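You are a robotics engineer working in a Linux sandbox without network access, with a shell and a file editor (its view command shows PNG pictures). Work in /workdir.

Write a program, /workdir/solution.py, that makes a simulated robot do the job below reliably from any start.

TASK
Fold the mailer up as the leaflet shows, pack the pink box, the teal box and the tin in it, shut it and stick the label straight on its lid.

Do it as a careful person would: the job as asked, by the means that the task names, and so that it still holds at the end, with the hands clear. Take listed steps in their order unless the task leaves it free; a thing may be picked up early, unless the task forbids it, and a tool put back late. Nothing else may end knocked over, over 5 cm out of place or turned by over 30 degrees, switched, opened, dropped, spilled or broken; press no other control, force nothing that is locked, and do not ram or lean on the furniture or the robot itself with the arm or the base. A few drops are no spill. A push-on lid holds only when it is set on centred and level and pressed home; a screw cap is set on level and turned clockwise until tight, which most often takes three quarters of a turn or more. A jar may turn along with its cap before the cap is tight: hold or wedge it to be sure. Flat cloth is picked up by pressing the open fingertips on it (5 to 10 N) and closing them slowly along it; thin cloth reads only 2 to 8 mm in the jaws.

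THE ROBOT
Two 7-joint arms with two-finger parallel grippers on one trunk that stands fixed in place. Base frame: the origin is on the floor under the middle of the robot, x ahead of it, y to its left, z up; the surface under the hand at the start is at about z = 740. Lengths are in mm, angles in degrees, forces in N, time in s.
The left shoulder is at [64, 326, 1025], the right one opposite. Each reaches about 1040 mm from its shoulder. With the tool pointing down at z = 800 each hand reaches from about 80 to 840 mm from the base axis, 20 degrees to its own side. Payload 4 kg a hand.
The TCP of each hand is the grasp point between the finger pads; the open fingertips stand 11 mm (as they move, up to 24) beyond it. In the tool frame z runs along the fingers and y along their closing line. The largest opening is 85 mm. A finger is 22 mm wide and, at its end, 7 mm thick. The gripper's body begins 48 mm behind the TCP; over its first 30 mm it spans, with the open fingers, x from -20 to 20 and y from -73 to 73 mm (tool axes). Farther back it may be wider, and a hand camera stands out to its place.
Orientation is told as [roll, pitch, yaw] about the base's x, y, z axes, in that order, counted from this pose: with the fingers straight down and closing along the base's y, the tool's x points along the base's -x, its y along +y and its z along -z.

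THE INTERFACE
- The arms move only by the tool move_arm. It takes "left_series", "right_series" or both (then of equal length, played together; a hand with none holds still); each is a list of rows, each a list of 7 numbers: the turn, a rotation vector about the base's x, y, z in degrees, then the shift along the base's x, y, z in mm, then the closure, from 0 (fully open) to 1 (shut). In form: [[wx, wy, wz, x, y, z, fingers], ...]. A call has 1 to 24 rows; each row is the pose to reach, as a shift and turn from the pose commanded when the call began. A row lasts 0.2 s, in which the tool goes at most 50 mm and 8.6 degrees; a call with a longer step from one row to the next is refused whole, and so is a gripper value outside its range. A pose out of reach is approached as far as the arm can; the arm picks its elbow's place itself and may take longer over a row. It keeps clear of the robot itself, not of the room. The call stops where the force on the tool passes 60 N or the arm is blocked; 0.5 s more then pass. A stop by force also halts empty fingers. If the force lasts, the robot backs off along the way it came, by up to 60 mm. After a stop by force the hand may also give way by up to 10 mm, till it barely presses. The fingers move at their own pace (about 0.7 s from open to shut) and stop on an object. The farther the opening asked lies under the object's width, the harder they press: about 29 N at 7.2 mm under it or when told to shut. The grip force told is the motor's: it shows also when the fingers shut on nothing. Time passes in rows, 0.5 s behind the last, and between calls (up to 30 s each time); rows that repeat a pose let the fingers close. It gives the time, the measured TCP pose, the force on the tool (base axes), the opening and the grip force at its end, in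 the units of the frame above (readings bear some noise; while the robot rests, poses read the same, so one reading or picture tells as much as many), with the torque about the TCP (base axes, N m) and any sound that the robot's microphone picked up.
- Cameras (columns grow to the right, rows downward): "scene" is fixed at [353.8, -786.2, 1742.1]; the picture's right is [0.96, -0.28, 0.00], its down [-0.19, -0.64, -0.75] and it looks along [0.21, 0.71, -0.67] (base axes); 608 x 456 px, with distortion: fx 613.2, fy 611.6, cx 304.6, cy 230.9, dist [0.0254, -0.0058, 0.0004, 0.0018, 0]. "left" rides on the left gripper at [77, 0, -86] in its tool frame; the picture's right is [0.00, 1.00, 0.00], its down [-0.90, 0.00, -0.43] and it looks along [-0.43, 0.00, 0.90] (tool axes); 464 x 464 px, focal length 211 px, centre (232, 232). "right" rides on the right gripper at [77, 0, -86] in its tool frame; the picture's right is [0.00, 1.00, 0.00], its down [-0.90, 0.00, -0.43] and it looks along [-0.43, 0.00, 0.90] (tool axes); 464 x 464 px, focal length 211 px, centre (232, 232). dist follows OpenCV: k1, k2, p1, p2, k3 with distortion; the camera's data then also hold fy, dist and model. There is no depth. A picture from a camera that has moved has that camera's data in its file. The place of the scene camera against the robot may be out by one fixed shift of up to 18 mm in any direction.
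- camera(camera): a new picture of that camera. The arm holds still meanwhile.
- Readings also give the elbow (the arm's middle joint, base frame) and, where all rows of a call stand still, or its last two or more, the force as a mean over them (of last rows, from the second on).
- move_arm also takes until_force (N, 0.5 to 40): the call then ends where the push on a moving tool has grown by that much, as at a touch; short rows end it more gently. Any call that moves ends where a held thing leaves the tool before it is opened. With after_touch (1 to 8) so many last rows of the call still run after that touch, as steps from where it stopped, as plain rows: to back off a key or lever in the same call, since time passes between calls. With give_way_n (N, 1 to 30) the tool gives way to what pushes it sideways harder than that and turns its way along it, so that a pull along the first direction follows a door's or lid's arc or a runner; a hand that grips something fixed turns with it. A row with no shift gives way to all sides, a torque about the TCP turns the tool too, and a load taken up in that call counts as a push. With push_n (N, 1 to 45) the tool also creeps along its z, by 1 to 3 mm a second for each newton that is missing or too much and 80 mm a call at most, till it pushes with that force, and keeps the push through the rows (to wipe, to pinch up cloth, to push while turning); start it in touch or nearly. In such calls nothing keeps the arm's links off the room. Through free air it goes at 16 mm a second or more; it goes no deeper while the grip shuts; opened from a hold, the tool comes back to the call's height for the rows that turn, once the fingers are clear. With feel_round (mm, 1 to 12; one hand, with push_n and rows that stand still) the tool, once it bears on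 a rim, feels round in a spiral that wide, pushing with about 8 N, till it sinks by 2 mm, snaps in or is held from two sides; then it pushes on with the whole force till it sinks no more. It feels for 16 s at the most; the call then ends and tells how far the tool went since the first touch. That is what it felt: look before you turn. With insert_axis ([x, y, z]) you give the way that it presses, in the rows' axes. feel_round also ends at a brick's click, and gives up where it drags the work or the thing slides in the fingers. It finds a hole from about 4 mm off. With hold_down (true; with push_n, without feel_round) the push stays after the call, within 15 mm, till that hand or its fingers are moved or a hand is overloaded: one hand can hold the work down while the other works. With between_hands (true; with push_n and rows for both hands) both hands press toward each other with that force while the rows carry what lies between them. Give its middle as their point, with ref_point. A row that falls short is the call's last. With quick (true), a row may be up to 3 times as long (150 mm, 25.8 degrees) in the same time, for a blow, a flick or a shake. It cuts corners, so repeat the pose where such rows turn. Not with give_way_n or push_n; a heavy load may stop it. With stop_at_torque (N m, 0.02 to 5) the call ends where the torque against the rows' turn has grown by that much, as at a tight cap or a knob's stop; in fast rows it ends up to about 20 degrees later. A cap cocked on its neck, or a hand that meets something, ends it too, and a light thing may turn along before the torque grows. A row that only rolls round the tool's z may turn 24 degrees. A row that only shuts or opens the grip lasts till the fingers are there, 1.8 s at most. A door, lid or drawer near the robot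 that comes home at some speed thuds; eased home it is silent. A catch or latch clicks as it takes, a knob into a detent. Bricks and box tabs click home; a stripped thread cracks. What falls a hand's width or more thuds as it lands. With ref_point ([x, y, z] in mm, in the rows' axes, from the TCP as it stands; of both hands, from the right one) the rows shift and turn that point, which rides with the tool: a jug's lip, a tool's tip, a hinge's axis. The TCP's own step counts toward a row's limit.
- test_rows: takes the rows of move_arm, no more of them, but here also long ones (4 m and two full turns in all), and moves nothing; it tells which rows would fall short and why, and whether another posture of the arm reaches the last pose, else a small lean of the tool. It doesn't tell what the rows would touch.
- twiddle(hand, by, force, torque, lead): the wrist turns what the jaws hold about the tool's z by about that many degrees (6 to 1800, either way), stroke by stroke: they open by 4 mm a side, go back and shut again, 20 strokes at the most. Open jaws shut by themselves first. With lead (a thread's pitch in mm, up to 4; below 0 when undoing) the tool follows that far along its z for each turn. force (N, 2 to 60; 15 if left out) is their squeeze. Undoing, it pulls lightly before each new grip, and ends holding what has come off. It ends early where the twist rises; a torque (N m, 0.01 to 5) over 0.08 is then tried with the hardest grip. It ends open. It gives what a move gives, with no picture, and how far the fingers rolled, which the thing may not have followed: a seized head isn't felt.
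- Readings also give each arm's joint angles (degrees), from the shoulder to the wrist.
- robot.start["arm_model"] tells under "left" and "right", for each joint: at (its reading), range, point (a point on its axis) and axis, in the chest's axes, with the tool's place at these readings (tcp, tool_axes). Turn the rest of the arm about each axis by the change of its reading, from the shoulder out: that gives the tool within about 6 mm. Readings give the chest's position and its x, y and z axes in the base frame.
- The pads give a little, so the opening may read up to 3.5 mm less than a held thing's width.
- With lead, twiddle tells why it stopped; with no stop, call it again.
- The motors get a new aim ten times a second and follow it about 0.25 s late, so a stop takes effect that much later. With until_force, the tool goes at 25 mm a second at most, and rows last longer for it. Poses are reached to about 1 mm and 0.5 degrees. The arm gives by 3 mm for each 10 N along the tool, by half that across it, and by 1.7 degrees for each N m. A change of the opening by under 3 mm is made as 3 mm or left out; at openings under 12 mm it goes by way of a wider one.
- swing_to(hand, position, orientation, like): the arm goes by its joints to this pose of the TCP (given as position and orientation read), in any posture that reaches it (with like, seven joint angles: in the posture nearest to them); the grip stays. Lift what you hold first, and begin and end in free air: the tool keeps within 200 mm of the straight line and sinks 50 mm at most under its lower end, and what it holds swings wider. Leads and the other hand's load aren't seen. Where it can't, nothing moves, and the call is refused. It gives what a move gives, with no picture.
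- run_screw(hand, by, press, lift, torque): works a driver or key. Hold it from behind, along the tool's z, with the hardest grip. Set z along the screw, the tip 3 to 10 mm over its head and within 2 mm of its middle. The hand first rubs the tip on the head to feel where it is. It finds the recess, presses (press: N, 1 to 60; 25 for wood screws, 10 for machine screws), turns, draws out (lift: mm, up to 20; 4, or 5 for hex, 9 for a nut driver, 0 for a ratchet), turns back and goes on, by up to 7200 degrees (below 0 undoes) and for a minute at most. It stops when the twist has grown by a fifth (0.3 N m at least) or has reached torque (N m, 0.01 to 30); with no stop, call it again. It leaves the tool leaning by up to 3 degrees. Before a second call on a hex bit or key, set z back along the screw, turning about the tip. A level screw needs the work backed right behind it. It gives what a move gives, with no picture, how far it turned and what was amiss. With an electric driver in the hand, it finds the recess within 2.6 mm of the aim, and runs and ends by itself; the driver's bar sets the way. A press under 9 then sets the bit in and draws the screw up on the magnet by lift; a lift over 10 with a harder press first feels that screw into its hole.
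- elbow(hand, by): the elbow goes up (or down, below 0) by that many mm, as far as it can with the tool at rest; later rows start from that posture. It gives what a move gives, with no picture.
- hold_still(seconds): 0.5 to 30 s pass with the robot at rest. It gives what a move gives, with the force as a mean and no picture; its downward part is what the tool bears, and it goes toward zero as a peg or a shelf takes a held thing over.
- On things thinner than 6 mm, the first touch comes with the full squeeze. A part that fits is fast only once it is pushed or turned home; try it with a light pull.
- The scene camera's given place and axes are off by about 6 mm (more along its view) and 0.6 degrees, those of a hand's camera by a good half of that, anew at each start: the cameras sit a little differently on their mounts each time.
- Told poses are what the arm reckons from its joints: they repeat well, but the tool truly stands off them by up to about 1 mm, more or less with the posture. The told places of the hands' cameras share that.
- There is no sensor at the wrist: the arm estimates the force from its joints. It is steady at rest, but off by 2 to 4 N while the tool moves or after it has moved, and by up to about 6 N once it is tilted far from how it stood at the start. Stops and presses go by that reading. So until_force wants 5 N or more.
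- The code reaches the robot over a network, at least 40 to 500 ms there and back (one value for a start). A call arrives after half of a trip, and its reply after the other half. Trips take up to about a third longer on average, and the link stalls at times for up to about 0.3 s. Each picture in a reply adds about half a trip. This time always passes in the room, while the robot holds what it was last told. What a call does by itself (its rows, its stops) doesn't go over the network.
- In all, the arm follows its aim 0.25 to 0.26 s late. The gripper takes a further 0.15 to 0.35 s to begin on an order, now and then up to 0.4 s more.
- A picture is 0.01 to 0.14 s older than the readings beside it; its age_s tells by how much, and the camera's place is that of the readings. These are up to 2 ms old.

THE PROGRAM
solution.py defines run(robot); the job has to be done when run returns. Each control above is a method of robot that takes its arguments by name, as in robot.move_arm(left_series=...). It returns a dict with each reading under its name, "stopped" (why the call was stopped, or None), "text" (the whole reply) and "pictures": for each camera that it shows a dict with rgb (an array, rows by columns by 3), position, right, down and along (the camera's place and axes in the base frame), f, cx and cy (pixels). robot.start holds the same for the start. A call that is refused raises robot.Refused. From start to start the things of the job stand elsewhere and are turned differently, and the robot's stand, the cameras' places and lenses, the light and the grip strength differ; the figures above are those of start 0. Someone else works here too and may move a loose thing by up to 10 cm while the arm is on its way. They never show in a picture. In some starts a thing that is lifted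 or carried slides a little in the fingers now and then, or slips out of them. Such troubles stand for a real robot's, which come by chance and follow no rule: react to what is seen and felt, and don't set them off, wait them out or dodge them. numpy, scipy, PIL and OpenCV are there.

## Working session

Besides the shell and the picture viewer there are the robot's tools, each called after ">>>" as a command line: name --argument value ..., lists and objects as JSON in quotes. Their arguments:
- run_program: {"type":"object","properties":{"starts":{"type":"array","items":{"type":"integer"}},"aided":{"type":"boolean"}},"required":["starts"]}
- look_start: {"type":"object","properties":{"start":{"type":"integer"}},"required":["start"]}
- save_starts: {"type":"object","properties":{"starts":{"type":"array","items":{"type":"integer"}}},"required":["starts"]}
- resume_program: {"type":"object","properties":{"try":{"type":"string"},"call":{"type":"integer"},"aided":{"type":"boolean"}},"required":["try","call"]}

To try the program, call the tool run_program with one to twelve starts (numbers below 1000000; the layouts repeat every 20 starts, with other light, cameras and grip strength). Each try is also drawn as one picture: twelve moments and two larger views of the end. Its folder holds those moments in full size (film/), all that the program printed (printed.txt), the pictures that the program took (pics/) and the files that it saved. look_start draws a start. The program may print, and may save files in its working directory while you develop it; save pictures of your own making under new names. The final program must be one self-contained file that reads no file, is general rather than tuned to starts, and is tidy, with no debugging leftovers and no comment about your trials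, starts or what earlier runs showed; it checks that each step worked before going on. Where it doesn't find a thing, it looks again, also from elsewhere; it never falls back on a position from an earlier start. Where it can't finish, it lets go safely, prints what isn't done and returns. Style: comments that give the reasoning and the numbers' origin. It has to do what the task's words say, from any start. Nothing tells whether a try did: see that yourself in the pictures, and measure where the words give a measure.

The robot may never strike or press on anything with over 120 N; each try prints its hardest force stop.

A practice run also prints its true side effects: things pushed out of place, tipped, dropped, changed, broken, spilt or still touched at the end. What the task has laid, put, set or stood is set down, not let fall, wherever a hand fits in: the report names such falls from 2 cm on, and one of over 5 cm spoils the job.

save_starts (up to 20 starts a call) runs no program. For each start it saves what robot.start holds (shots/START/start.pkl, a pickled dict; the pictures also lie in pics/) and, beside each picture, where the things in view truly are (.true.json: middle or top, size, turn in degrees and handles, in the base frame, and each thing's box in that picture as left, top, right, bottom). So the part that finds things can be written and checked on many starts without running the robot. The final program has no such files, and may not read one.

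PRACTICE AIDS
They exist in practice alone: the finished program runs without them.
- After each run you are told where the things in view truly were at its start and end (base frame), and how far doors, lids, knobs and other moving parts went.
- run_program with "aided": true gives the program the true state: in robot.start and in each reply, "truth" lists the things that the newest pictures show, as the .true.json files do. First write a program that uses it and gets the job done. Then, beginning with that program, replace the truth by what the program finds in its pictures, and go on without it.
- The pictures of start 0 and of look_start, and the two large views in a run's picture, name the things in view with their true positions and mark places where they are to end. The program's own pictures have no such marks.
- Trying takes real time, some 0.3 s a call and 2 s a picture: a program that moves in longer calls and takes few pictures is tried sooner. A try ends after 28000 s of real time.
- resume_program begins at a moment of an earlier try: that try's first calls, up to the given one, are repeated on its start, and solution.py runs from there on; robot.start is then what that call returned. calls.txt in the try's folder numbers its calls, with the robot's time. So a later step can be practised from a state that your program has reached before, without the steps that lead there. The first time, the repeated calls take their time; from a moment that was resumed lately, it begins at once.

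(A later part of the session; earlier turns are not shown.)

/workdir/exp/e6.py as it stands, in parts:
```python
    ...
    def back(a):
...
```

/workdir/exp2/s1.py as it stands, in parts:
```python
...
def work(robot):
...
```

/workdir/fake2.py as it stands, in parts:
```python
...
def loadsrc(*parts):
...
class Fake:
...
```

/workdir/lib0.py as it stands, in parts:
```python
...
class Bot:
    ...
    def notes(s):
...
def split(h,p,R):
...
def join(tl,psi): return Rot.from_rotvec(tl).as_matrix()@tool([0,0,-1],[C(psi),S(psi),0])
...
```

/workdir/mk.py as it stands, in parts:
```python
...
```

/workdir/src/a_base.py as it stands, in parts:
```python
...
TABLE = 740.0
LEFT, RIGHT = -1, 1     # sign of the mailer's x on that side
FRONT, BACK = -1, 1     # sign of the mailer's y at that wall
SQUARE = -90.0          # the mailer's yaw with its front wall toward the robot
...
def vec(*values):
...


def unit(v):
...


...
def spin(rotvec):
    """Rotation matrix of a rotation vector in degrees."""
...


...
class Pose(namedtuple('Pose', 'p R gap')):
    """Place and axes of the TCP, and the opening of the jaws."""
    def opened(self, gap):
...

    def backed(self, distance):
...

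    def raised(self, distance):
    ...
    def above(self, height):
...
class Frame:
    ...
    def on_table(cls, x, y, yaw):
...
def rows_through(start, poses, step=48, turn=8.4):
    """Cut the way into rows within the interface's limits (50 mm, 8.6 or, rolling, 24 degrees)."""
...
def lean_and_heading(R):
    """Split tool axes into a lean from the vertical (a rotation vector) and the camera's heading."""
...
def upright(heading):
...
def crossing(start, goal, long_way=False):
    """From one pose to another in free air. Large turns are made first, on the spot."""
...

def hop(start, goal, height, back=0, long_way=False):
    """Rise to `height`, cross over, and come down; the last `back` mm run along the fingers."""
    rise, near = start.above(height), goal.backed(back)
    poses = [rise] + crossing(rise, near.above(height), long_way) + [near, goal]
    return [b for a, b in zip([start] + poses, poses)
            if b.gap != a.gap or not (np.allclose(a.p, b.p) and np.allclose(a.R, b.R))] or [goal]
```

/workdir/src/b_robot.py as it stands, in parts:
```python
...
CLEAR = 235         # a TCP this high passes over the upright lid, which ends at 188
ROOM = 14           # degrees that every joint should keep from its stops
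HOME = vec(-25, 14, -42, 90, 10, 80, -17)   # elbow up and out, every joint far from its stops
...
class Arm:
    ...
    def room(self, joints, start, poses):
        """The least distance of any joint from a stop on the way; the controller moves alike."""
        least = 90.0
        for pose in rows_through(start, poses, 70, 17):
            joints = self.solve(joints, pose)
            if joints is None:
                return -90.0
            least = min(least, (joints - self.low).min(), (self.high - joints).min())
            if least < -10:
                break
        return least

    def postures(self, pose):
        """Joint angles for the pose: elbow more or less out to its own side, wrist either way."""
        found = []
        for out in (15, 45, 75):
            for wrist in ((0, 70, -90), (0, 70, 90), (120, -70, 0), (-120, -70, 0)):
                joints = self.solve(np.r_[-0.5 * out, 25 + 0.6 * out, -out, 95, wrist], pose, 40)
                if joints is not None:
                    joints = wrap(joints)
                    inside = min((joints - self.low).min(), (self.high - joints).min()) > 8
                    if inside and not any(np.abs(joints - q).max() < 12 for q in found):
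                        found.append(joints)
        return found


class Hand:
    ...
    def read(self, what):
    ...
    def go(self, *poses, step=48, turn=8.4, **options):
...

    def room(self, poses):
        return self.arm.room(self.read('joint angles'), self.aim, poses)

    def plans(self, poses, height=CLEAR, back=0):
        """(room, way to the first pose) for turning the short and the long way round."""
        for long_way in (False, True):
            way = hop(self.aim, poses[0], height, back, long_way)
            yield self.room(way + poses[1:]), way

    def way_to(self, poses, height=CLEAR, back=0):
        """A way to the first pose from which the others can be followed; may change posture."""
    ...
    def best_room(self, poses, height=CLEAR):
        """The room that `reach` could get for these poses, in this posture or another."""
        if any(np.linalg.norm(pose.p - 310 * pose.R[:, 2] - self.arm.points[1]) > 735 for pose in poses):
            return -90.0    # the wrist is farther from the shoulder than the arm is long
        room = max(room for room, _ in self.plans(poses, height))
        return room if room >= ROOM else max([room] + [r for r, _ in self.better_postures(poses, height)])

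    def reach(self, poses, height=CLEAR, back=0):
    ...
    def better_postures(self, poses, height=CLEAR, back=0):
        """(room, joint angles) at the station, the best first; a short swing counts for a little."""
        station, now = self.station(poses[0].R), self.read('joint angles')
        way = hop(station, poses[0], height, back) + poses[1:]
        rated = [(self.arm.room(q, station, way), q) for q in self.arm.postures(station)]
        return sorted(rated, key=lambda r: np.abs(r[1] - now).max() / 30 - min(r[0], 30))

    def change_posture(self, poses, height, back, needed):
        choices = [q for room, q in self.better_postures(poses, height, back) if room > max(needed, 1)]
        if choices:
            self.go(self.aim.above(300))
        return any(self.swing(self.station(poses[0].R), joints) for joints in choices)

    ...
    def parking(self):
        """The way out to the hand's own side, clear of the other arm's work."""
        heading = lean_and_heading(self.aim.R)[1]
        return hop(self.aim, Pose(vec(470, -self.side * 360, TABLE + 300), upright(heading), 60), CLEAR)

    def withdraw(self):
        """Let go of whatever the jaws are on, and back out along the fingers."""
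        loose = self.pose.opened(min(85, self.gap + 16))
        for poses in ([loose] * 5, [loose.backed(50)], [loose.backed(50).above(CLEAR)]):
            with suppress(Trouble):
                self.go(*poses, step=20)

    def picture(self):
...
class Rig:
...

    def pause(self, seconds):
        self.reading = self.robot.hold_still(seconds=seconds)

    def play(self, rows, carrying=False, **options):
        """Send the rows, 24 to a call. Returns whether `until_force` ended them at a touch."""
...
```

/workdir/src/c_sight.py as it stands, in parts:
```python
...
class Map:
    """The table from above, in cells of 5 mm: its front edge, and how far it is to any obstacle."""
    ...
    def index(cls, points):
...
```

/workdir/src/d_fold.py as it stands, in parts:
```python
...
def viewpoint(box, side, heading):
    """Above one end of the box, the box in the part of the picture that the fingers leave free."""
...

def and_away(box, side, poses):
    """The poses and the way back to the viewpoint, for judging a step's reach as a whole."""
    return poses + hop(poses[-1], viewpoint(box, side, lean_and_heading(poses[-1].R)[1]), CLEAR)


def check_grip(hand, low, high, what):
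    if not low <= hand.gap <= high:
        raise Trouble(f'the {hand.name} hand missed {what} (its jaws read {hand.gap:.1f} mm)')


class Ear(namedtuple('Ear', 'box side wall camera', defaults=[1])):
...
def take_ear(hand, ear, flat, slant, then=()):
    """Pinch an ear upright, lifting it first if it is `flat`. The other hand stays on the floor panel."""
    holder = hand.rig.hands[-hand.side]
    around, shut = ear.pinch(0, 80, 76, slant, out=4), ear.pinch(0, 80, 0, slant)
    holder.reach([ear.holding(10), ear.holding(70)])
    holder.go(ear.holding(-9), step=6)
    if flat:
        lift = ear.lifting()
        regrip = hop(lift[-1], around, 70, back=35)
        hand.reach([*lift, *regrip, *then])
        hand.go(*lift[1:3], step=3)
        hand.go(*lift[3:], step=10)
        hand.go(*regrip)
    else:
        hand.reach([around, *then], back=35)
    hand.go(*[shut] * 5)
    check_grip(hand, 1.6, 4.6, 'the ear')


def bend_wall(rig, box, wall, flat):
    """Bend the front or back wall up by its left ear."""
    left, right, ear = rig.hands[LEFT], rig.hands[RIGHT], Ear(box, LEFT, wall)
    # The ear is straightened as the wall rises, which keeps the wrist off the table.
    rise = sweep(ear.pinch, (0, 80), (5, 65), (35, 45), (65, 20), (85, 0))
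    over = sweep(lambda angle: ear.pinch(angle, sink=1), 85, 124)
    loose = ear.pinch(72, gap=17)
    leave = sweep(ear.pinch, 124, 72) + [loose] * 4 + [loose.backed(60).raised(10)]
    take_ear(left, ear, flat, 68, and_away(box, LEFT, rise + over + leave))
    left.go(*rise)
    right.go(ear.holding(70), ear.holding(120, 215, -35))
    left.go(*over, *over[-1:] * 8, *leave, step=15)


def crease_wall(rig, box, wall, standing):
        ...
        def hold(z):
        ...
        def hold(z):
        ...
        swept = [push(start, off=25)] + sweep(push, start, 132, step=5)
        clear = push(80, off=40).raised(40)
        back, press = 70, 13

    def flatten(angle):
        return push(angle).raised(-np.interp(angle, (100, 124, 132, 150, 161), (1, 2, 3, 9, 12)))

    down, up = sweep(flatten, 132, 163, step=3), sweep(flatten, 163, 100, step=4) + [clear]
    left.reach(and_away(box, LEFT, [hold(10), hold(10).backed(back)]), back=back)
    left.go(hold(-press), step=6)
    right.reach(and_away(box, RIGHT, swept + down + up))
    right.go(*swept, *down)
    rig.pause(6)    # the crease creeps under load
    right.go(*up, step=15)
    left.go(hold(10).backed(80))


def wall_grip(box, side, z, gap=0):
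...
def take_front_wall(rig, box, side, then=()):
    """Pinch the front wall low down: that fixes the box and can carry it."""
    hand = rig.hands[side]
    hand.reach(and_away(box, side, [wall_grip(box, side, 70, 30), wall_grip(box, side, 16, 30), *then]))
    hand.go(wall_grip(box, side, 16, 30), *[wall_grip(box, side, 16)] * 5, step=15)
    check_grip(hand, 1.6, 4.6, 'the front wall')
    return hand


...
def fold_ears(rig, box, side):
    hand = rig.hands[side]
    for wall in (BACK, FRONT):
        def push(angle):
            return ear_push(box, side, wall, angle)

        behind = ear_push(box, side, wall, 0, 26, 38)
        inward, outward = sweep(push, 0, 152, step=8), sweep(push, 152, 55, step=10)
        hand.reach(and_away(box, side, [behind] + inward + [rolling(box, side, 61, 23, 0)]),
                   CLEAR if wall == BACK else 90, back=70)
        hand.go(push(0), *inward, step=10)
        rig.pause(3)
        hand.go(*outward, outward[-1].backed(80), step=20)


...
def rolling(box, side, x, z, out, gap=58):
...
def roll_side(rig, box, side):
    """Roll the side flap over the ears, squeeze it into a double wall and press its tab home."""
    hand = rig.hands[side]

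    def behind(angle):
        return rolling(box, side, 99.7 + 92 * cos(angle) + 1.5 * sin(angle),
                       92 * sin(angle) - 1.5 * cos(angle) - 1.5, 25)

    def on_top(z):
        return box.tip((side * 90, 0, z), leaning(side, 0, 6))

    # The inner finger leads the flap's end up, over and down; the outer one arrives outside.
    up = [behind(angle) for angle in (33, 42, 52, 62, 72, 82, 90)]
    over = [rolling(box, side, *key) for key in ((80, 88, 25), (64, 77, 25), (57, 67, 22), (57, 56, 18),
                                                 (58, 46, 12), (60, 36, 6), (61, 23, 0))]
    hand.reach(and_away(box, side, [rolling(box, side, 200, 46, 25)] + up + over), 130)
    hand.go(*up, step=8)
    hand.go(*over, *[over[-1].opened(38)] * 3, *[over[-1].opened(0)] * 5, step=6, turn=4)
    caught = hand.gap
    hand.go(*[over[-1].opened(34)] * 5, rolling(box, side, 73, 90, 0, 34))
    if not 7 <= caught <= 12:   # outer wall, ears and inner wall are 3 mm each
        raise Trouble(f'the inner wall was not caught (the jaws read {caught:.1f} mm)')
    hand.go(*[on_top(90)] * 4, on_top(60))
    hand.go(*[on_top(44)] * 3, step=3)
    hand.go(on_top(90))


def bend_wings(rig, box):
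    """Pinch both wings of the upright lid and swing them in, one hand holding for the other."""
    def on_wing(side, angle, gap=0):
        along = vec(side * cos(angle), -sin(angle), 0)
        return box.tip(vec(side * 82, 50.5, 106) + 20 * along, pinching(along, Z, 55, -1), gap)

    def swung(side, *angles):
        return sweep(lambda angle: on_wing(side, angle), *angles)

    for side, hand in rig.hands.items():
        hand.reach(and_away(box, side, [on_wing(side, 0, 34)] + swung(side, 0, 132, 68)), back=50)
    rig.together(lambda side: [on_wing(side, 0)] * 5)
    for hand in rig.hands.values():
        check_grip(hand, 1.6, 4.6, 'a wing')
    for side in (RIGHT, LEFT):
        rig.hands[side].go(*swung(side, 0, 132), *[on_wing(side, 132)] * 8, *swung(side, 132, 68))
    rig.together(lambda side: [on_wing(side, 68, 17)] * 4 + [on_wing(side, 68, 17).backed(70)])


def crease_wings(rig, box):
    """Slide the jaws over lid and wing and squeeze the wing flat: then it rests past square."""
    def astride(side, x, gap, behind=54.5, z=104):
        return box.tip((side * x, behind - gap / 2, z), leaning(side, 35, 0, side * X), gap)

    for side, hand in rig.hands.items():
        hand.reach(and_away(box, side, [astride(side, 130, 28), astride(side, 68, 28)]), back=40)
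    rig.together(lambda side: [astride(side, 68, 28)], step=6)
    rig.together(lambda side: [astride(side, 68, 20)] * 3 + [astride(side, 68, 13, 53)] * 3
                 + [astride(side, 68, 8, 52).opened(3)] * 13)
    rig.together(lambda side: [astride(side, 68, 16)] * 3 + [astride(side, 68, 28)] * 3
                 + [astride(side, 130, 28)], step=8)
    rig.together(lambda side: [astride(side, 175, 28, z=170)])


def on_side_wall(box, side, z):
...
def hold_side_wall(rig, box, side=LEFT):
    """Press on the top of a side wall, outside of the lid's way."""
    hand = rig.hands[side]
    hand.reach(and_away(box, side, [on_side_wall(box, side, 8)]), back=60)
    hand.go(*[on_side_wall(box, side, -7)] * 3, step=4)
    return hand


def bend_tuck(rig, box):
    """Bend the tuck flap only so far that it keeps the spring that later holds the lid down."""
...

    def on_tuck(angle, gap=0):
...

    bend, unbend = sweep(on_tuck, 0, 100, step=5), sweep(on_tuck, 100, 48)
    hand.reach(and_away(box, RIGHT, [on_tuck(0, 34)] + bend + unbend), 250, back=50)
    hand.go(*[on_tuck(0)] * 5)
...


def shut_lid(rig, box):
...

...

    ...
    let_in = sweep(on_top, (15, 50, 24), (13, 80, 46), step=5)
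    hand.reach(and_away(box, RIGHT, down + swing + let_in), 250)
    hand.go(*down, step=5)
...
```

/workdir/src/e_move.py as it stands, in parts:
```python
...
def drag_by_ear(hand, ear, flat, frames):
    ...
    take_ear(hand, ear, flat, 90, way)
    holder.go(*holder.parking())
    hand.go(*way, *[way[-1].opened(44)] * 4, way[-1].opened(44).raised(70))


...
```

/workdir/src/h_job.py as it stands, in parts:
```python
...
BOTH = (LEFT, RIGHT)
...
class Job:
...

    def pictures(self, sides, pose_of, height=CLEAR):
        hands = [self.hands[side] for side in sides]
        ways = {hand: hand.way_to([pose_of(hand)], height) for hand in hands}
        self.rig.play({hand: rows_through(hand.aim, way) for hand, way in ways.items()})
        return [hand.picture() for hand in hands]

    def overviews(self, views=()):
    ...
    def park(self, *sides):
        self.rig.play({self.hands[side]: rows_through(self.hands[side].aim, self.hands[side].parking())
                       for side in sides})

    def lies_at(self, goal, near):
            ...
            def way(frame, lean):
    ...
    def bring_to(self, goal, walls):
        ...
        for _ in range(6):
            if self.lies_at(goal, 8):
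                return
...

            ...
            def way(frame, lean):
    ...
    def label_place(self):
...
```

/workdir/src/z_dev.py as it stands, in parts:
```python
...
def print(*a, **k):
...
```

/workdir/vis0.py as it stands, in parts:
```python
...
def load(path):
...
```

```bash
cd /workdir && cp -r src src_053 && python3 - <<'EOF'
import re
def sub(f,a,b,n=1):
    s=open(f).read(); assert s.count(a)>=1,(f,a); 
    if n==1: assert s.count(a)==1,(f,a,s.count(a))
    open(f,'w').write(s.replace(a,b))
s=open('src/a_base.py').read(); i=s.index('def hop('); open('src/a_base.py','w').write(s[:i].rstrip()+'\n')
B='src/b_robot.py'
sub(B,'''    def postures(self, pose):''','''    def stretch(self, pose):
        """From the shoulder to the wrist, which lies 310 mm behind the TCP. The arm is 735 mm long."""
        return pose.backed(310).p - self.points[1]

    def lifted(self, pose, height):
        """The pose at that height; far out, the tool has to lean toward the shoulder for it."""
        if pose.p[2] >= TABLE + height:
            return pose
        pose = pose.above(height)
        for _ in range(20):
            if np.linalg.norm(self.stretch(pose)) > 700:
                pose = pose._replace(R=spin(2 * unit(np.cross(pose.R[:, 2], self.stretch(pose)))) @ pose.R)
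        return pose

    def hop(self, start, goal, height, back=0, long_way=False):
        """Rise to `height`, cross over, and come down; the last `back` mm run along the fingers."""
        rise, near = self.lifted(start, height), goal.backed(back)
        poses = [rise] + crossing(rise, self.lifted(near, height), long_way) + [near, goal]
        return [b for a, b in zip([start] + poses, poses)
                if b.gap != a.gap or not (np.allclose(a.p, b.p) and np.allclose(a.R, b.R))] or [goal]

    def postures(self, pose):''')
sub(B,'''    def room(self, poses):
        return self.arm.room(self.read('joint angles'), self.aim, poses)

    def plans(''','''    def plans(''')
sub(B,'''            way = hop(self.aim, poses[0], height, back, long_way)
            yield self.room(way + poses[1:]), way''','''            way = self.arm.hop(self.aim, poses[0], height, back, long_way)
            yield self.arm.room(self.read('joint angles'), self.aim, way + poses[1:]), way''')
sub(B,'''        """The least distance of any joint from a stop on the way; the controller moves alike."""
        least = 90.0
        for pose in rows_through(start, poses, 70, 17):''','''        """The least distance of any joint from a stop, on the way and on rising from its end."""
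        least = 90.0
        for pose in rows_through(start, [*poses, self.lifted(poses[-1], ALOFT)], 70, 17):''')
sub(B,'''        if any(np.linalg.norm(pose.p - 310 * pose.R[:, 2] - self.arm.points[1]) > 735 for pose in poses):
            return -90.0    # the wrist is farther from the shoulder than the arm is long''','''        if any(np.linalg.norm(self.arm.stretch(pose)) > 735 for pose in poses):
            return -90.0''')
sub(B,"way = hop(station, poses[0], height, back) + poses[1:]","way = self.arm.hop(station, poses[0], height, back) + poses[1:]")
sub(B,"self.go(self.aim.above(300))","self.go(self.arm.lifted(self.aim, ALOFT))")
sub(B,'''        """The way out to the hand's own side, clear of the other arm's work."""
        heading = lean_and_heading(self.aim.R)[1]
        return hop(self.aim, Pose(vec(470, -self.side * 360, TABLE + 300), upright(heading), 60), CLEAR)''','''        """Out on the hand's own side, clear of the other arm's work."""
        return Pose(vec(470, -self.side * 360, TABLE + ALOFT), upright(lean_and_heading(self.aim.R)[1]), 60)''')
sub(B,"[loose.backed(50).above(CLEAR)]","[self.arm.lifted(loose.backed(50), CLEAR)]")
sub(B,"ROOM = 14 ","ALOFT = 300         # from here the arm may swing by its joints, which dips the tool by up to 50\nROOM = 14 ")
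D='src/d_fold.py'
s=open(D).read()
i=s.index('def and_away'); j=s.index('def check_grip'); s=s[:i]+s[j:]
s=s.replace("and_away(box, LEFT, rise + over + leave))","rise + over + leave)")
s=s.replace("left.reach(and_away(box, LEFT, [hold(10), hold(10).backed(back)]), back=back)","left.reach([hold(10), hold(10).backed(back)], back=back)")
s=s.replace("and_away(box, RIGHT, swept + down + up))","swept + down + up)")
s=s.replace("hand.reach(and_away(box, side, [wall_grip(box, side, 70, 30), wall_grip(box, side, 16, 30), *then]))","hand.reach([wall_grip(box, side, 70, 30), wall_grip(box, side, 16, 30), *then])")
s=s.replace("""hand.reach(and_away(box, side, [behind] + inward + [rolling(box, side, 61, 23, 0)]),
                   CLEAR if wall == BACK else 90, back=70)""","""hand.reach([behind, *inward], CLEAR if wall == BACK else 90, back=70)""")
s=s.replace("hand.reach(and_away(box, side, [rolling(box, side, 200, 46, 25)] + up + over), 130)","hand.reach([rolling(box, side, 200, 46, 25), *up, *over], 130)")
s=s.replace("hand.reach(and_away(box, side, [on_wing(side, 0, 34)] + swung(side, 0, 132, 68)), back=50)","hand.reach([on_wing(side, 0, 34), *swung(side, 0, 132, 68)], back=50)")
s=s.replace("hand.reach(and_away(box, side, [astride(side, 130, 28), astride(side, 68, 28)]), back=40)","hand.reach([astride(side, 130, 28), astride(side, 68, 28)], back=40)")
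s=s.replace("hand.reach(and_away(box, side, [on_side_wall(box, side, 8)]), back=60)","hand.reach([on_side_wall(box, side, 8)], back=60)")
s=s.replace("hand.reach(and_away(box, RIGHT, [on_tuck(0, 34)] + bend + unbend), 250, back=50)","hand.reach([on_tuck(0, 34), *bend, *unbend], 250, back=50)")
s=s.replace("hand.reach(and_away(box, RIGHT, down + swing + let_in), 250)","hand.reach(down + swing + let_in, 250)")
s=s.replace("regrip = hop(lift[-1], around, 70, back=35)","regrip = hand.arm.hop(lift[-1], around, 70, back=35)")
assert 'and_away' not in s
open(D,'w').write(s)
E='src/e_move.py'
sub(E,'''    holder.go(*holder.parking())
    hand.go(*way, *[way[-1].opened(44)] * 4, way[-1].opened(44).raised(70))''','''    holder.reach([holder.parking()])
    # The jaws open wide, or the ear would push the blank off as it springs back.
    hand.go(*way, *[way[-1].opened(76)] * 5, way[-1].opened(76).raised(60))
    hand.reach([hand.parking()])''')
H='src/h_job.py'
sub(H,'''    def pictures(self, sides, pose_of, height=CLEAR):
        hands = [self.hands[side] for side in sides]
        ways = {hand: hand.way_to([pose_of(hand)], height) for hand in hands}
        self.rig.play({hand: rows_through(hand.aim, way) for hand, way in ways.items()})
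        return [hand.picture() for hand in hands]
''','''    def pictures(self, sides, pose_of):
        self.rig.send(sides, pose_of)
        return [self.hands[side].picture() for side in sides]
''')
sub(H,'''        self.rig.play({self.hands[side]: rows_through(self.hands[side].aim, self.hands[side].parking())
                       for side in sides})''','''        self.rig.send(sides, Hand.parking)''')
sub(B,'''    def pause(self''','''    def send(self, sides, pose_of):
        """Bring these hands through free air, each to its pose, at the same time."""
        hands = [self.hands[side] for side in sides]
        ways = {hand: hand.way_to([pose_of(hand)]) for hand in hands}
        self.play({hand: rows_through(hand.aim, way) for hand, way in ways.items()})

    def pause(self''')
sub(H,"if self.lies_at(goal, 8):","if self.lies_at(goal, 10):")
EOF
cat > dry.py <<'EOF'
"""Kinematic dry run of the whole job from saved surveys, with an oracle in place of the pictures."""
import sys,glob,pickle,time,numpy as np,fake2
from fake2 import loadsrc
G=loadsrc('a_base','b_robot','c_sight','d_fold','e_move','f_items','g_label','h_job'); globals().update({k:v for k,v in G.items() if k[0]!='_'})
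def dry(path,verbose=False):
    d=pickle.load(open(path,'rb')); st=int(path.split('start')[1].split('/')[0])
    f=fake2.Fake(G,st%20,q={'left':HOME,'right':HOME}); job=Job(f); notes=[]
    job.state,job.items,job.label=d['state'],d['items'],d['label']; job.table=Map.__new__(Map); vars(job.table).update(d['table'])
    G['check_grip']=lambda *a:None; G['print']=lambda *a:notes.append('!! '+a[0]) if 'caught' not in a[0] else 0
    G['Hand'].picture=lambda s:None; G['Hand'].gap=property(lambda s:9.0)
    def look(sides=BOTH,expect=()):
        job.state.update(expect); spot=Frame.on_table(min(job.state['x'],620),job.state['y'],SQUARE)
        return job.pictures(sides,lambda hand:viewpoint(spot,hand.side,lean_and_heading(hand.aim.R)[1]))
    job.look=look; job.find_item=lambda n,v:job.items[n]; job.find_label=lambda v:job.label; job.inside=lambda n,v:True
    G['label_in_hand']=lambda v,p:p
    job.label_on_lid=lambda:dict(x=job.label_place().origin[0],y=job.label_place().origin[1],yaw=job.state['yaw'])
    c0=C0
    def carry(hand,name,grip,way,*a):
        c0(hand,name,grip,way,*a); p=way[-1].p; job.items[name]={**job.items[name],'x':p[0],'y':p[1]}
        if 'aside' in f.tag: notes.append(f'{name[:4]}>{p[0]:.0f},{p[1]:.0f}')
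    G['carry_item']=carry
    def ce(*a):
        r=CE(*a); notes.append(f'ear {r[0].name[0]}{tuple(r[1][1:])} {r[2]}/{len(a[-1])}'); return r
    G['choose_ear']=ce
    def cl(*a):
        r=CL(*a); notes.append(f'label {r[0].name[0]}{tuple(r[1])}'); return r
    G['choose_label_grip']=cl
    at=job.attempt
    def attempt(what,*a,**k): f.tag=what; return at(what,*a,**k)
    job.attempt=attempt; t=time.time()
    try:
        for n in ('lay_out','raise_back_wall','raise_front_wall','close_sides','pack','shut','stick_label'): getattr(job,n)()
    except Trouble as e: notes.append(f'STOP {n}: {e}')
    m={}
    for l in f.log: m[l[0],l[1][0]]=min(m.get((l[0],l[1][0]),99),l[6])
    P=lambda p:p and tuple(p.origin[:2].astype(int).tolist())
    print(st,P(job.first_place),P(job.place),f't={f.t:.0f} n={f.calls} sw={len(f.swings)} cpu={time.time()-t:.0f}','; '.join(notes),'| low',{f'{k[0][:22]}:{k[1]}':round(v) for k,v in m.items() if v<6},flush=True)
    if verbose: print([(s[0],s[1]) for s in f.swings])
    return f,job
C0,CE,CL=G['carry_item'],G['choose_ear'],G['choose_label_grip']
if __name__=='__main__':
    for a in sys.argv[1:]: dry(f'fix/start{a}/at.pkl',len(sys.argv)<5)
EOF
for s in 1 6 18; do mkdir -p fix/start$s; cp runs/053_start$s/at_19.pkl fix/start$s/at.pkl; done; python3 dry.py 18 6 1
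```

```text
18 (533, 30) (563, 30) t=619 n=213 sw=3 cpu=8 tin>675,364; ear l(-1, 1, 1) 7/7; ear l(-1, -1, 1) 2/2; label r(-15, 1) | low {}
[('pack the teal box', 'l'), ('bend the wings in', 'l'), ('bend the tuck flap', 'r')]
6 (518, 30) (565, 30) t=682 n=235 sw=8 cpu=9 teal>780,275; tin>530,365; ear l(1, 1, 1) 33/33; ear l(-1, -1, 1) 4/4; label r(15, 1) | low {}
[('move the teal box aside', 'l'), ('drag the mailer', 'l'), ('bend the back wall up', 'l'), ('roll the side wall', 'l'), ('pack the pink box', 'l'), ('bend the wings in', 'l'), ('bend the tuck flap', 'r'), ('move the label', 'r')]
1 (470, 40) (565, 30) t=657 n=226 sw=4 cpu=11 pink>526,378; teal>420,394; ear r(-1, 1, 1) 34/34; ear l(-1, -1, 1) 7/7; label r(30, -1) | low {}
[('bend the back wall up', 'l'), ('fold the ears in', 'r'), ('roll the side wall', 'r'), ('bend the tuck flap', 'r')]
```

```bash
cd /workdir && python3 mk.py dev
```

```text
(no output)
```

>>> run_program --starts '[18,6,1]' --aided true

```text
start 18: the program ran to its end; ended at 895 s after 321 calls; force stops 0; side effects: none; picture: runs/054_start18/film.png
truly, at the start (base frame, mm): mailer middle [630.0, -2.0, 741.0], turned -86.0 degrees; pink box middle [584.0, 373.0, 752.0], turned -131.0 degrees; mailer inside top [634.0, -2.0, 743.0], turned -86.0 degrees; teal box middle [775.0, 326.0, 752.0], turned -16.0 degrees; tin middle [676.0, 306.0, 750.0], turned -158.0 degrees; label middle [673.0, -331.0, 816.0], turned -74.0 degrees; mailer right front ear middle [565.0, -118.0, 741.0], turned to -0.0 degrees (shut 90.0, open 0.0); mailer left inner wall middle [618.0, 170.0, 741.0], turned to 0.0 degrees (shut 90.0, open 0.0); mailer left front ear middle [550.0, 103.0, 741.0], turned to -0.0 degrees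 (shut 90.0, open 0.0); mailer left wall top middle [620.0, 143.0, 741.0], turned to 0.0 degrees (shut 90.0, open 0.0); mailer front wall middle [556.0, -7.0, 741.0], turned to 0.0 degrees (shut 90.0, open 0.0); mailer left outer wall middle [622.0, 115.0, 741.0], turned to -0.0 degrees (shut 90.0, open 0.0); mailer right outer wall middle [638.0, -120.0, 741.0], turned to -0.0 degrees (shut 90.0, open 0.0); mailer right wall top middle [640.0, -148.0, 741.0], turned to 0.0 degrees (shut 90.0, open 0.0); mailer right inner wall middle [642.0, -175.0, 741.0], turned to 0.0 degrees (shut 90.0, open 0.0); mailer left back ear middle [695.0, 114.0, 741.0], turned to 0.0 degrees (shut 90.0, open 0.0)
truly, at the end (base frame, mm): label middle [582.0, 3.0, 790.0], turned -84.0 degrees; mailer left wall top middle [566.0, 115.0, 791.0], turned to 86.9 degrees (shut 90.0, open 0.0); label feeder middle [722.0, -317.0, 777.0], turned -73.0 degrees; mailer left outer wall middle [565.0, 119.0, 766.0], turned to 89.4 degrees (shut 90.0, open 0.0); mailer left lid wing middle [567.0, 105.0, 771.0], turned to 97.1 degrees (shut 90.0, open 0.0); mailer right wall top middle [586.0, -64.0, 791.0], turned to 88.3 degrees (shut 90.0, open 0.0); mailer right outer wall middle [586.0, -67.0, 766.0], turned to 89.4 degrees (shut 90.0, open 0.0); mailer right inner wall middle [586.0, -60.0, 767.0], turned to 90.8 degrees (shut 90.0, open 0.0); mailer lid middle [576.0, 26.0, 788.0], turned to 91.5 degrees (shut 90.0, open 0.0); mailer front wall middle [526.0, 20.0, 766.0], turned to 89.3 degrees (shut 90.0, open 0.0); mailer tuck flap middle [529.0, 20.0, 765.0], turned to 88.0 degrees (shut 90.0, open 0.0)
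truly, parts that move: mailer right front ear turns from 90 (shut) to 0 (open) degrees: -0 at the start, -77.7 to 151.5 on the way, 89.4 at the end; mailer left inner wall turns from 90 (shut) to 0 (open) degrees: 0 at the start, 0 to 109.2 on the way, 92.2 at the end; mailer left front ear turns from 90 (shut) to 0 (open) degrees: -0 at the start, -77.8 to 147.3 on the way, 89.4 at the end; mailer left wall top turns from 90 (shut) to 0 (open) degrees: 0 at the start, -0.6 to 86.9 on the way, 86.9 at the end; mailer front wall turns from 90 (shut) to 0 (open) degrees: 0 at the start, -1.3 to 160.5 on the way, 89.3 at the end; mailer left outer wall turns from 90 (shut) to 0 (open) degrees: -0 at the start, -0.1 to 90.3 on the way, 89.4 at the end; mailer right outer wall turns from 90 (shut) to 0 (open) degrees: -0 at the start, -0 to 90.5 on the way, 89.4 at the end; mailer right wall top turns from 90 (shut) to 0 (open) degrees: 0 at the start, 0 to 88.4 on the way, 88.3 at the end
The mailer is folded, packed, shut and labelled.

start 6: the program ran to its end; ended at 265 s after 99 calls; force stops 0; side effects: none; picture: runs/054_start6/film.png
truly, at the start (base frame, mm): mailer middle [663.0, 52.0, 741.0], turned 107.0 degrees; pink box middle [662.0, 356.0, 752.0], turned -25.0 degrees; mailer inside top [659.0, 51.0, 743.0], turned 107.0 degrees; teal box middle [792.0, 213.0, 752.0], turned 173.0 degrees; tin middle [535.0, 251.0, 750.0], turned 46.0 degrees; label middle [730.0, -201.0, 816.0], turned -99.0 degrees; mailer left lid wing middle [551.0, -86.0, 741.0], turned to 0.0 degrees (shut 90.0, open 0.0); mailer tuck flap middle [457.0, -11.0, 741.0], turned to -0.0 degrees (shut 90.0, open 0.0); mailer lid middle [523.0, 9.0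, 741.0], turned to -0.0 degrees (shut 90.0, open 0.0); mailer left back ear middle [626.0, -75.0, 741.0], turned to 0.0 degrees (shut 90.0, open 0.0); mailer right inner wall middle [612.0, 217.0, 741.0], turned to 0.0 degrees (shut 90.0, open 0.0); mailer back wall middle [592.0, 30.0, 741.0], turned to -0.0 degrees (shut 90.0, open 0.0); mailer right back ear middle [561.0, 137.0, 741.0], turned to 0.0 degrees (shut 90.0, open 0.0); mailer right wall top middle [620.0, 192.0, 741.0], turned to 0.0 degrees (shut 90.0, open 0.0); mailer right lid wing middle [493.0, 104.0, 741.0], turned to 0.0 degrees (shut 90.0, open 0.0); mailer right outer wall middle [628.0, 165.0, 741.0], turned to -0.0 degrees (shut 90.0, open 0.0)
truly, at the end (base frame, mm): mailer middle [518.0, 37.0, 742.0], turned -89.0 degrees; pink box middle [662.0, 356.0, 752.0], turned -25.0 degrees; mailer inside top [522.0, 37.0, 744.0], turned -89.0 degrees; teal box middle [784.0, 275.0, 752.0], turned 174.0 degrees; label middle [730.0, -201.0, 816.0], turned -99.0 degrees; mailer left lid wing middle [563.0, 137.0, 813.0], turned to -3.3 degrees (shut 90.0, open 0.0); mailer left inner wall middle [515.0, 210.0, 742.0], turned to 0.5 degrees (shut 90.0, open 0.0); mailer left wall top middle [515.0, 183.0, 742.0], turned to -0.6 degrees (shut 90.0, open 0.0); mailer left outer wall middle [516.0, 155.0, 742.0], turned to 0.5 degrees (shut 90.0, open 0.0); mailer left back ear middle [577.0, 149.0, 762.0], turned to 12.6 degrees (shut 90.0, open 0.0); clear hood middle [583.0, 585.0, 768.0], turned -90.0 degrees; mailer left front ear middle [443.0, 147.0, 742.0], turned to 1.3 degrees (shut 90.0, open 0.0); mailer tuck flap middle [517.0, 38.0, 861.0], turned to -8.4 degrees (shut 90.0, open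 0.0); mailer right inner wall middle [520.0, -136.0, 742.0], turned to 1.4 degrees (shut 90.0, open 0.0); mailer right lid wing middle [566.0, -61.0, 814.0], turned to -1.4 degrees (shut 90.0, open 0.0); mailer right wall top middle [520.0, -109.0, 742.0], turned to 1.4 degrees (shut 90.0, open 0.0)
truly, parts that move: mailer left lid wing turns from 90 (shut) to 0 (open) degrees: 0 at the start, -15.4 to 0 on the way, -3.3 at the end; mailer tuck flap turns from 90 (shut) to 0 (open) degrees: -0 at the start, -21.5 to 1.4 on the way, -8.4 at the end; mailer lid turns from 90 (shut) to 0 (open) degrees: -0 at the start, -0 to 142.5 on the way, 87.8 at the end; mailer left back ear turns from 90 (shut) to 0 (open) degrees: 0 at the start, 0 to 80 on the way, 12.6 at the end; mailer right inner wall turns from 90 (shut) to 0 (open) degrees: 0 at the start, 0 to 1.4 on the way, 1.4 at the end; mailer back wall turns from 90 (shut) to 0 (open) degrees: -0 at the start, -0 to 105 on the way, 49 at the end; mailer right back ear turns from 90 (shut) to 0 (open) degrees: 0 at the start, 0 to 79.5 on the way, 35.9 at the end; mailer right wall top turns from 90 (shut) to 0 (open) degrees: 0 at the start, 0 to 1.4 on the way, 1.4 at the end
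Stopped: the mailer is not to be seen. Not done: raise the back wall, raise the front wall, close the sides, pack the things, shut the lid, stick the label on.

start 1: the program ran to its end; ended at 579 s after 196 calls; force stops 0; side effects: none; picture: runs/054_start1/film.png
truly, at the start (base frame, mm): mailer middle [535.0, -51.0, 741.0], turned 49.0 degrees; pink box middle [531.0, 247.0, 752.0], turned -129.0 degrees; mailer inside top [532.0, -48.0, 743.0], turned 49.0 degrees; teal box middle [380.0, 207.0, 752.0], turned 8.0 degrees; tin middle [755.0, 283.0, 750.0], turned -36.0 degrees; label middle [570.0, -342.0, 816.0], turned -90.0 degrees; mailer right lid wing middle [489.0, 121.0, 741.0], turned to 0.0 degrees (shut 90.0, open 0.0); mailer left wall top middle [439.0, -161.0, 741.0], turned to 0.0 degrees (shut 90.0, open 0.0); mailer left inner wall middle [421.0, -181.0, 741.0], turned to 0.0 degrees (shut 90.0, open 0.0); mailer left outer wall middle [457.0, -140.0, 741.0], turned to -0.0 degrees (shut 90.0, open 0.0); mailer left back ear middle [407.0, -87.0, 741.0], turned to 0.0 degrees (shut 90.0, open 0.0); mailer left front ear middle [516.0, -182.0, 741.0], turned to -0.0 degrees (shut 90.0, open 0.0); mailer right back ear middle [553.0, 81.0, 741.0], turned to 0.0 degrees (shut 90.0, open 0.0); mailer tuck flap middle [373.0, 91.0, 741.0], turned to -0.0 degrees (shut 90.0, open 0.0); mailer lid middle [424.0, 46.0, 741.0], turned to -0.0 degrees (shut 90.0, open 0.0); mailer left lid wing middle [358.0, -29.0, 741.0], turned to 0.0 degrees (shut 90.0, open 0.0)
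truly, at the end (base frame, mm): mailer middle [573.0, 34.0, 741.0], turned -86.0 degrees; pink box middle [530.0, 385.0, 752.0], turned -129.0 degrees; mailer inside top [577.0, 34.0, 743.0], turned -86.0 degrees; teal box middle [432.0, 386.0, 752.0], turned 8.0 degrees; tin middle [755.0, 296.0, 750.0], turned -36.0 degrees; label middle [570.0, -342.0, 816.0], turned -90.0 degrees; label feeder middle [623.0, -342.0, 777.0], turned -90.0 degrees; mailer left lid wing middle [620.0, 137.0, 839.0], turned to 0.1 degrees (shut 90.0, open 0.0); rose gold name plate middle [583.0, 512.0, 760.0], turned -90.0 degrees; mailer left inner wall middle [566.0, 141.0, 797.0], turned to 46.1 degrees (shut 90.0, open 0.0); mailer left wall top middle [565.0, 160.0, 780.0], turned to 52.7 degrees (shut 90.0, open 0.0); clear hood middle [433.0, 585.0, 768.0], turned -90.0 degrees; white gold name plate middle [583.0, 560.0, 760.0], turned -90.0 degrees; mailer left outer wall middle [566.0, 144.0, 759.0], turned to 45.6 degrees (shut 90.0, open 0.0); mailer left front ear middle [538.0, 123.0, 765.0], turned to 84.7 degrees (shut 90.0, open 0.0); slotted strip middle [583.0, 560.0, 747.0], turned -90.0 degrees
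truly, parts that move: mailer right lid wing turns from 90 (shut) to 0 (open) degrees: 0 at the start, 0 to 0 on the way, 0 at the end; mailer left wall top turns from 90 (shut) to 0 (open) degrees: 0 at the start, -0.7 to 83.2 on the way, 52.7 at the end; mailer left inner wall turns from 90 (shut) to 0 (open) degrees: 0 at the start, 0 to 90.7 on the way, 46.1 at the end; mailer left outer wall turns from 90 (shut) to 0 (open) degrees: -0 at the start, -1.7 to 89.4 on the way, 45.6 at the end; mailer left back ear turns from 90 (shut) to 0 (open) degrees: 0 at the start, -75.7 to 146.4 on the way, 83.4 at the end; mailer left front ear turns from 90 (shut) to 0 (open) degrees: -0 at the start, -76.7 to 148.2 on the way, 84.7 at the end; mailer right back ear turns from 90 (shut) to 0 (open) degrees: 0 at the start, -75.6 to 0.1 on the way, -31.8 at the end; mailer tuck flap turns from 90 (shut) to 0 (open) degrees: -0 at the start, -0 to 0.4 on the way, 0.2 at the end
While trying to roll the side wall: the inner wall was not caught (the jaws read 16.0 mm)
While trying to roll the side wall: the inner wall was not caught (the jaws read 49.6 mm)
While trying to roll the side wall: the inner wall was not caught (the jaws read 51.5 mm)
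Stopped: could not roll the side wall. Not done: close the sides, pack the things, shut the lid, stick the label on.
```

```bash
cd /workdir; for s in 18 6 1; do echo "--- $s"; sed -n '/== lay_out/,$p' runs/054_start$s/log.txt | cut -c1-200; done
```

```text
--- 18
== lay_out () #19 t=58
   swing right #21
move the tin aside #22
  tin #24 676,306,-158 err 1.2,1.3,-23.7
   grip the tin 43.6
   grip the tin 43.6
  tin #31 679,365,-158 err 1.5,2.2,0.9
  goal [533.  30.]
  ear left (-1, 1, 1) 7 of 7
drag the mailer #32
   swing right #34
   grip the ear 3.2
  look #47 t=144 q=0.73 538,20,-90 err -0.7,1.7,0.1  lbe=44(44)
== raise_back_wall () #47 t=144
bend the back wall up #47
   swing left #51
   grip the ear 2.8
  look #60 t=184 q=0.81 534,24,-93 err -2.5,0.2,0.6  bw=59(71?) lbe=12(13)
crease the back wall #60
  look #72 t=223 q=0.65 534,24,-93 err -1.4,-1.6,0.7  bw=94(95?) lbe=17(-37) rbe=-0(-39)
== raise_front_wall () #72 t=223
  goal [563.  30.]
  ear left (-1, -1, 1) 3 of 3
drag the mailer #73
   swing left #77
   grip the ear 2.8
  look #91 t=274 q=0.70 569,20,-87 err -0.9,0.9,-0.3  lfe=41(44) lbe=18(-37)
  ear left (-1, -1, 1) 1 of 1
drag the mailer #92
   grip the ear 2.8
  look #102 t=301 q=0.60 568,21,-88 err -1.6,0.9,0.4  lfe=42(45) lbe=18(-37) rbe=-0(-39)
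bend the front wall up #102
   grip the ear 2.8
  look #113 t=328 q=0.73 569,22,-87 err -1.2,1.2,0.4  fw=64(72?) lfe=13(13) lbe=18(-37)
crease the front wall #113
  look #124 t=359 q=0.64 571,22,-86 err -0.9,1.8,0.2  fw=74(94?) lfe=18(-40) lbe=18(-37) rfe=11(-42)
crease the front wall #124
  look #135 t=389 q=0.68 570,23,-86 err -0.4,0.9,0.3  fw=87(96?) lfe=15(-43) lbe=19(-36) rfe=-1(-44)
== close_side (-1,) #135 t=389
hold the front wall #135
   grip the front wall 2.8
fold the ears in #137
  look #147 t=430 q=0.67 569,23,-86 err -0.2,1.5,0.9  lfe=83(85) lbe=84(81?) rfe=-1(-44) rbe=-0(-39)
lift the side flap #147
  look #154 t=446 q=0.72 570,24,-86 err -0.7,0.4,0.8  low=36(19?) rfe=-1(-44) rbe=-0(-32)
roll the side wall #154
   heard #161 click
  look #164 t=471 q=0.74 570,25,-86 err -0.7,0.9,1.1  low=93(89) lwt=90(87) liw=90(92) rfe=-1(-44) rbe=-0(-32)
  look #168 t=478 q=0.73 569,24,-85 err -0.8,0.8,-0.4  rfe=-1(-44)
== close_side (1,) #168 t=478
hold the front wall #168
   grip the front wall 2.8
fold the ears in #170
  look #180 t=523 q=0.88 568,24,-86 err 0.6,-0.3,0.3  rfe=83(86) rbe=84(83?)
lift the side flap #180
  look #187 t=541 q=0.88 569,23,-85 err 0.3,0.1,-0.6  row=37(20?)
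roll the side wall #187
   swing right #189
   heard #196 click
  look #199 t=575 q=0.81 568,22,-85 err 1.1,1.1,-1.0  row=92(89) rwt=90(88) riw=90(91)
  look #203 t=582 q=0.85 568,23,-85 err -0.1,0.4,-0.3 
== pack () #203 t=582
pack the pink box #204
  pink box #206 584,373,-131 err -0.6,1.0,-0.1
   grip the pink box 41.6
   grip the pink box 41.6
  look #214 t=609 q=0.69 567,27,-86 err -0.6,0.9,1.2 
pack the teal box #214
   swing left #216
  teal box #218 775,326,-16 err 1.2,0.7,-0.4
   grip the teal box 41.6
   grip the teal box 41.6
  look #226 t=642 q=0.71 567,25,-85 err -0.3,0.1,-0.0 
pack the tin #226
  tin #228 679,365,-158 err 0.5,2.2,-2.7
   grip the tin 44.0
   grip the tin 44.0
  look #236 t=663 q=0.73 567,25,-85 err 0.1,0.3,0.0 
== shut () #236 t=663
  look #239 t=666 q=0.79 567,25,-85 err 0.3,0.3,-0.4 
bend the wings in #239
   swing left #241
   swing right #244
   grip a wing 3.2
   grip a wing 2.8
  look #254 t=718 q=0.88 568,26,-86 err -1.8,-0.3,0.3  llw=71(69) rlw=70(67)
crease the wings #254
  look #263 t=741 q=0.92 570,26,-85 err -0.6,0.5,-0.1  llw=102(97) rlw=101(98)
bend the tuck flap #265
   swing right #267
   grip the tuck flap 3.2
  look #273 t=768 q=0.90 574,26,-84 err -1.1,0.6,0.1  tf=48(47)
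shut the lid #273
  look #282 t=791 q=0.95 574,25,-84 err -0.0,0.9,0.4  l=87(91) tf=88(88)
  look #286 t=795 q=0.96 574,25,-84 err 0.2,0.2,0.4  l=86(91?)
== stick_label () #286 t=795
move the label #286
  label #288 673,-331,-74 err -0.7,-0.1,1.1
   swing right #290
  label grip right LabelGrip(skew=-15, camera=1)
   swing right #293
   in hand [ 3.9 -0.2  0. ] -1.3 0.74
  look #312 t=866 q=0.94 575,25,-84 err -0.5,0.0,0.4 
  on lid 581,2,-84 err -0.6,-1.8,0.6 tilt 3 (array([25.3,  3.1,  0. ]), np.float64(0.2))
  look #320 t=891 q=0.97 576,26,-83 err 0.2,-0.0,-0.4 
  on lid 582,3,-84 err -1.0,-0.8,1.5 tilt 3 (array([24.2,  2.1,  0. ]), np.float64(0.8))
!! The mailer is folded, packed, shut and labelled.
end 321 894.8
--- 6
== lay_out () #19 t=60
   swing right #21
move the teal box aside #22
  teal box #24 792,213,173 err 0.2,0.5,0.8
   grip the teal box 41.6
   grip the teal box 41.6
  teal box #31 784,275,174 err 1.3,-0.4,0.3
move the tin aside #32
  tin #34 535,251,46 err 0.2,-0.2,44.2
   grip the tin 43.5
   grip the tin 43.5
  tin #41 535,365,46 err 0.5,0.4,45.0
  goal [518.  30.]
  ear left (1, 1, 1) 33 of 33
drag the mailer #42
   swing left #46
   grip the ear 3.2
  look #58 t=167 q=0.83 516,38,-90 err 0.1,-0.1,0.3  rbe=45(45)
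== raise_back_wall () #58 t=167
bend the back wall up #58
   swing left #62
   grip the ear 2.7
  look #74 t=207 q=0.66 518,36,-89 err -0.1,0.7,0.2 tilt 1  bw=56(71?) lbe=12(12) rbe=45(36)
crease the back wall #74
!! Stopped: the mailer is not to be seen. Not done: raise the back wall, raise the front wall, close the sides, pack the things, shut the lid, stick the label on.
end 99 265.4
--- 1
== lay_out () #19 t=61
move the pink box aside #20
  pink box #25 531,247,-129 err -0.6,-1.4,-0.1
   grip the pink box 41.6
   grip the pink box 41.6
  pink box #35 530,385,-129 err -1.6,-1.1,0.6
move the teal box aside #36
  teal box #38 380,207,8 err -0.9,-0.7,-0.5
   grip the teal box 41.6
   grip the teal box 41.6
  teal box #45 432,386,8 err -0.9,-1.2,-0.2
move the tin aside #46
  tin #48 755,283,-36 err 0.5,-0.5,-36.7
   grip the tin 43.5
   grip the tin 43.5
  tin #55 755,296,-36 err 1.7,-1.0,35.8
  goal [470.  50.]
  ear right (-1, 1, 1) 34 of 34
drag the mailer #56
   grip the ear 3.2
  look #71 t=198 q=0.94 470,42,-91 err 1.6,0.6,0.7  lbe=46(46)
== raise_back_wall () #71 t=198
bend the back wall up #71
   swing left #75
   grip the ear 2.9
  look #84 t=234 q=0.83 469,45,-93 err 0.6,-0.2,0.5  bw=62(72?) lbe=14(14)
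crease the back wall #84
  look #96 t=273 q=0.87 469,45,-93 err 0.8,-0.1,0.7  bw=96(95?) lbe=20(-36) rbe=-1(-38)
== raise_front_wall () #96 t=273
  goal [565.  40.]
  ear left (-1, -1, 1) 7 of 7
drag the mailer #97
   swing left #101
   grip the ear 2.9
  look #112 t=321 q=0.67 567,33,-88 err 1.4,-0.5,0.1  lfe=44(44) lbe=20(-36) rbe=-1(-38)
bend the front wall up #112
   swing left #116
   grip the ear 3.2
  look #125 t=364 q=0.73 570,33,-87 err 0.7,-0.4,-0.1  fw=65(71?) lfe=11(13) lbe=21(-36)
crease the front wall #125
  look #136 t=398 q=0.67 572,34,-86 err 1.7,0.1,0.1  fw=86(95?) lfe=15(-41) lbe=21(-36) rfe=-1(-43)
== close_side (-1,) #136 t=398
hold the front wall #136
   grip the front wall 2.9
fold the ears in #138
  look #148 t=438 q=0.65 573,34,-86 err 1.4,-1.3,0.3  lfe=83(85) lbe=84(83?) rfe=-1(-43) rbe=-1(-38)
lift the side flap #148
  look #155 t=454 q=0.60 574,34,-86 err 1.3,-1.1,0.5  low=36(20?) rfe=-1(-43) rbe=-1(-32)
roll the side wall #155
   swing left #157
!! While trying to roll the side wall: the inner wall was not caught (the jaws read 16.0 mm)
  look #167 t=488 q=0.72 573,35,-86 err 1.2,-0.8,0.0  low=50(50?) lwt=32(53?) liw=31(46?) rfe=-1(-43) rbe=-1(-32)
roll the side wall #167
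   stop #172 stopped in row 7 (left hand): the held thing left the tool; the commanded pose is now the measured one []
!! While trying to roll the side wall: the inner wall was not caught (the jaws read 49.6 mm)
  look #178 t=527 q=0.73 574,34,-86 err 0.2,-1.3,-0.1  low=46(46?) lwt=69(53?) liw=30(46?) rfe=-1(-43) rbe=-1(-32)
roll the side wall #178
   stop #183 stopped in row 7 (left hand): the held thing left the tool; the commanded pose is now the measured one []
!! While trying to roll the side wall: the inner wall was not caught (the jaws read 51.5 mm)
  look #189 t=566 q=0.77 573,34,-86 err 1.0,-1.3,0.0  low=45(46?) lwt=70(53?) liw=30(46?) rfe=-1(-43) rbe=-1(-32)
!! Stopped: could not roll the side wall. Not done: close the sides, pack the things, shut the lid, stick the label on.
end 196 579.0
```

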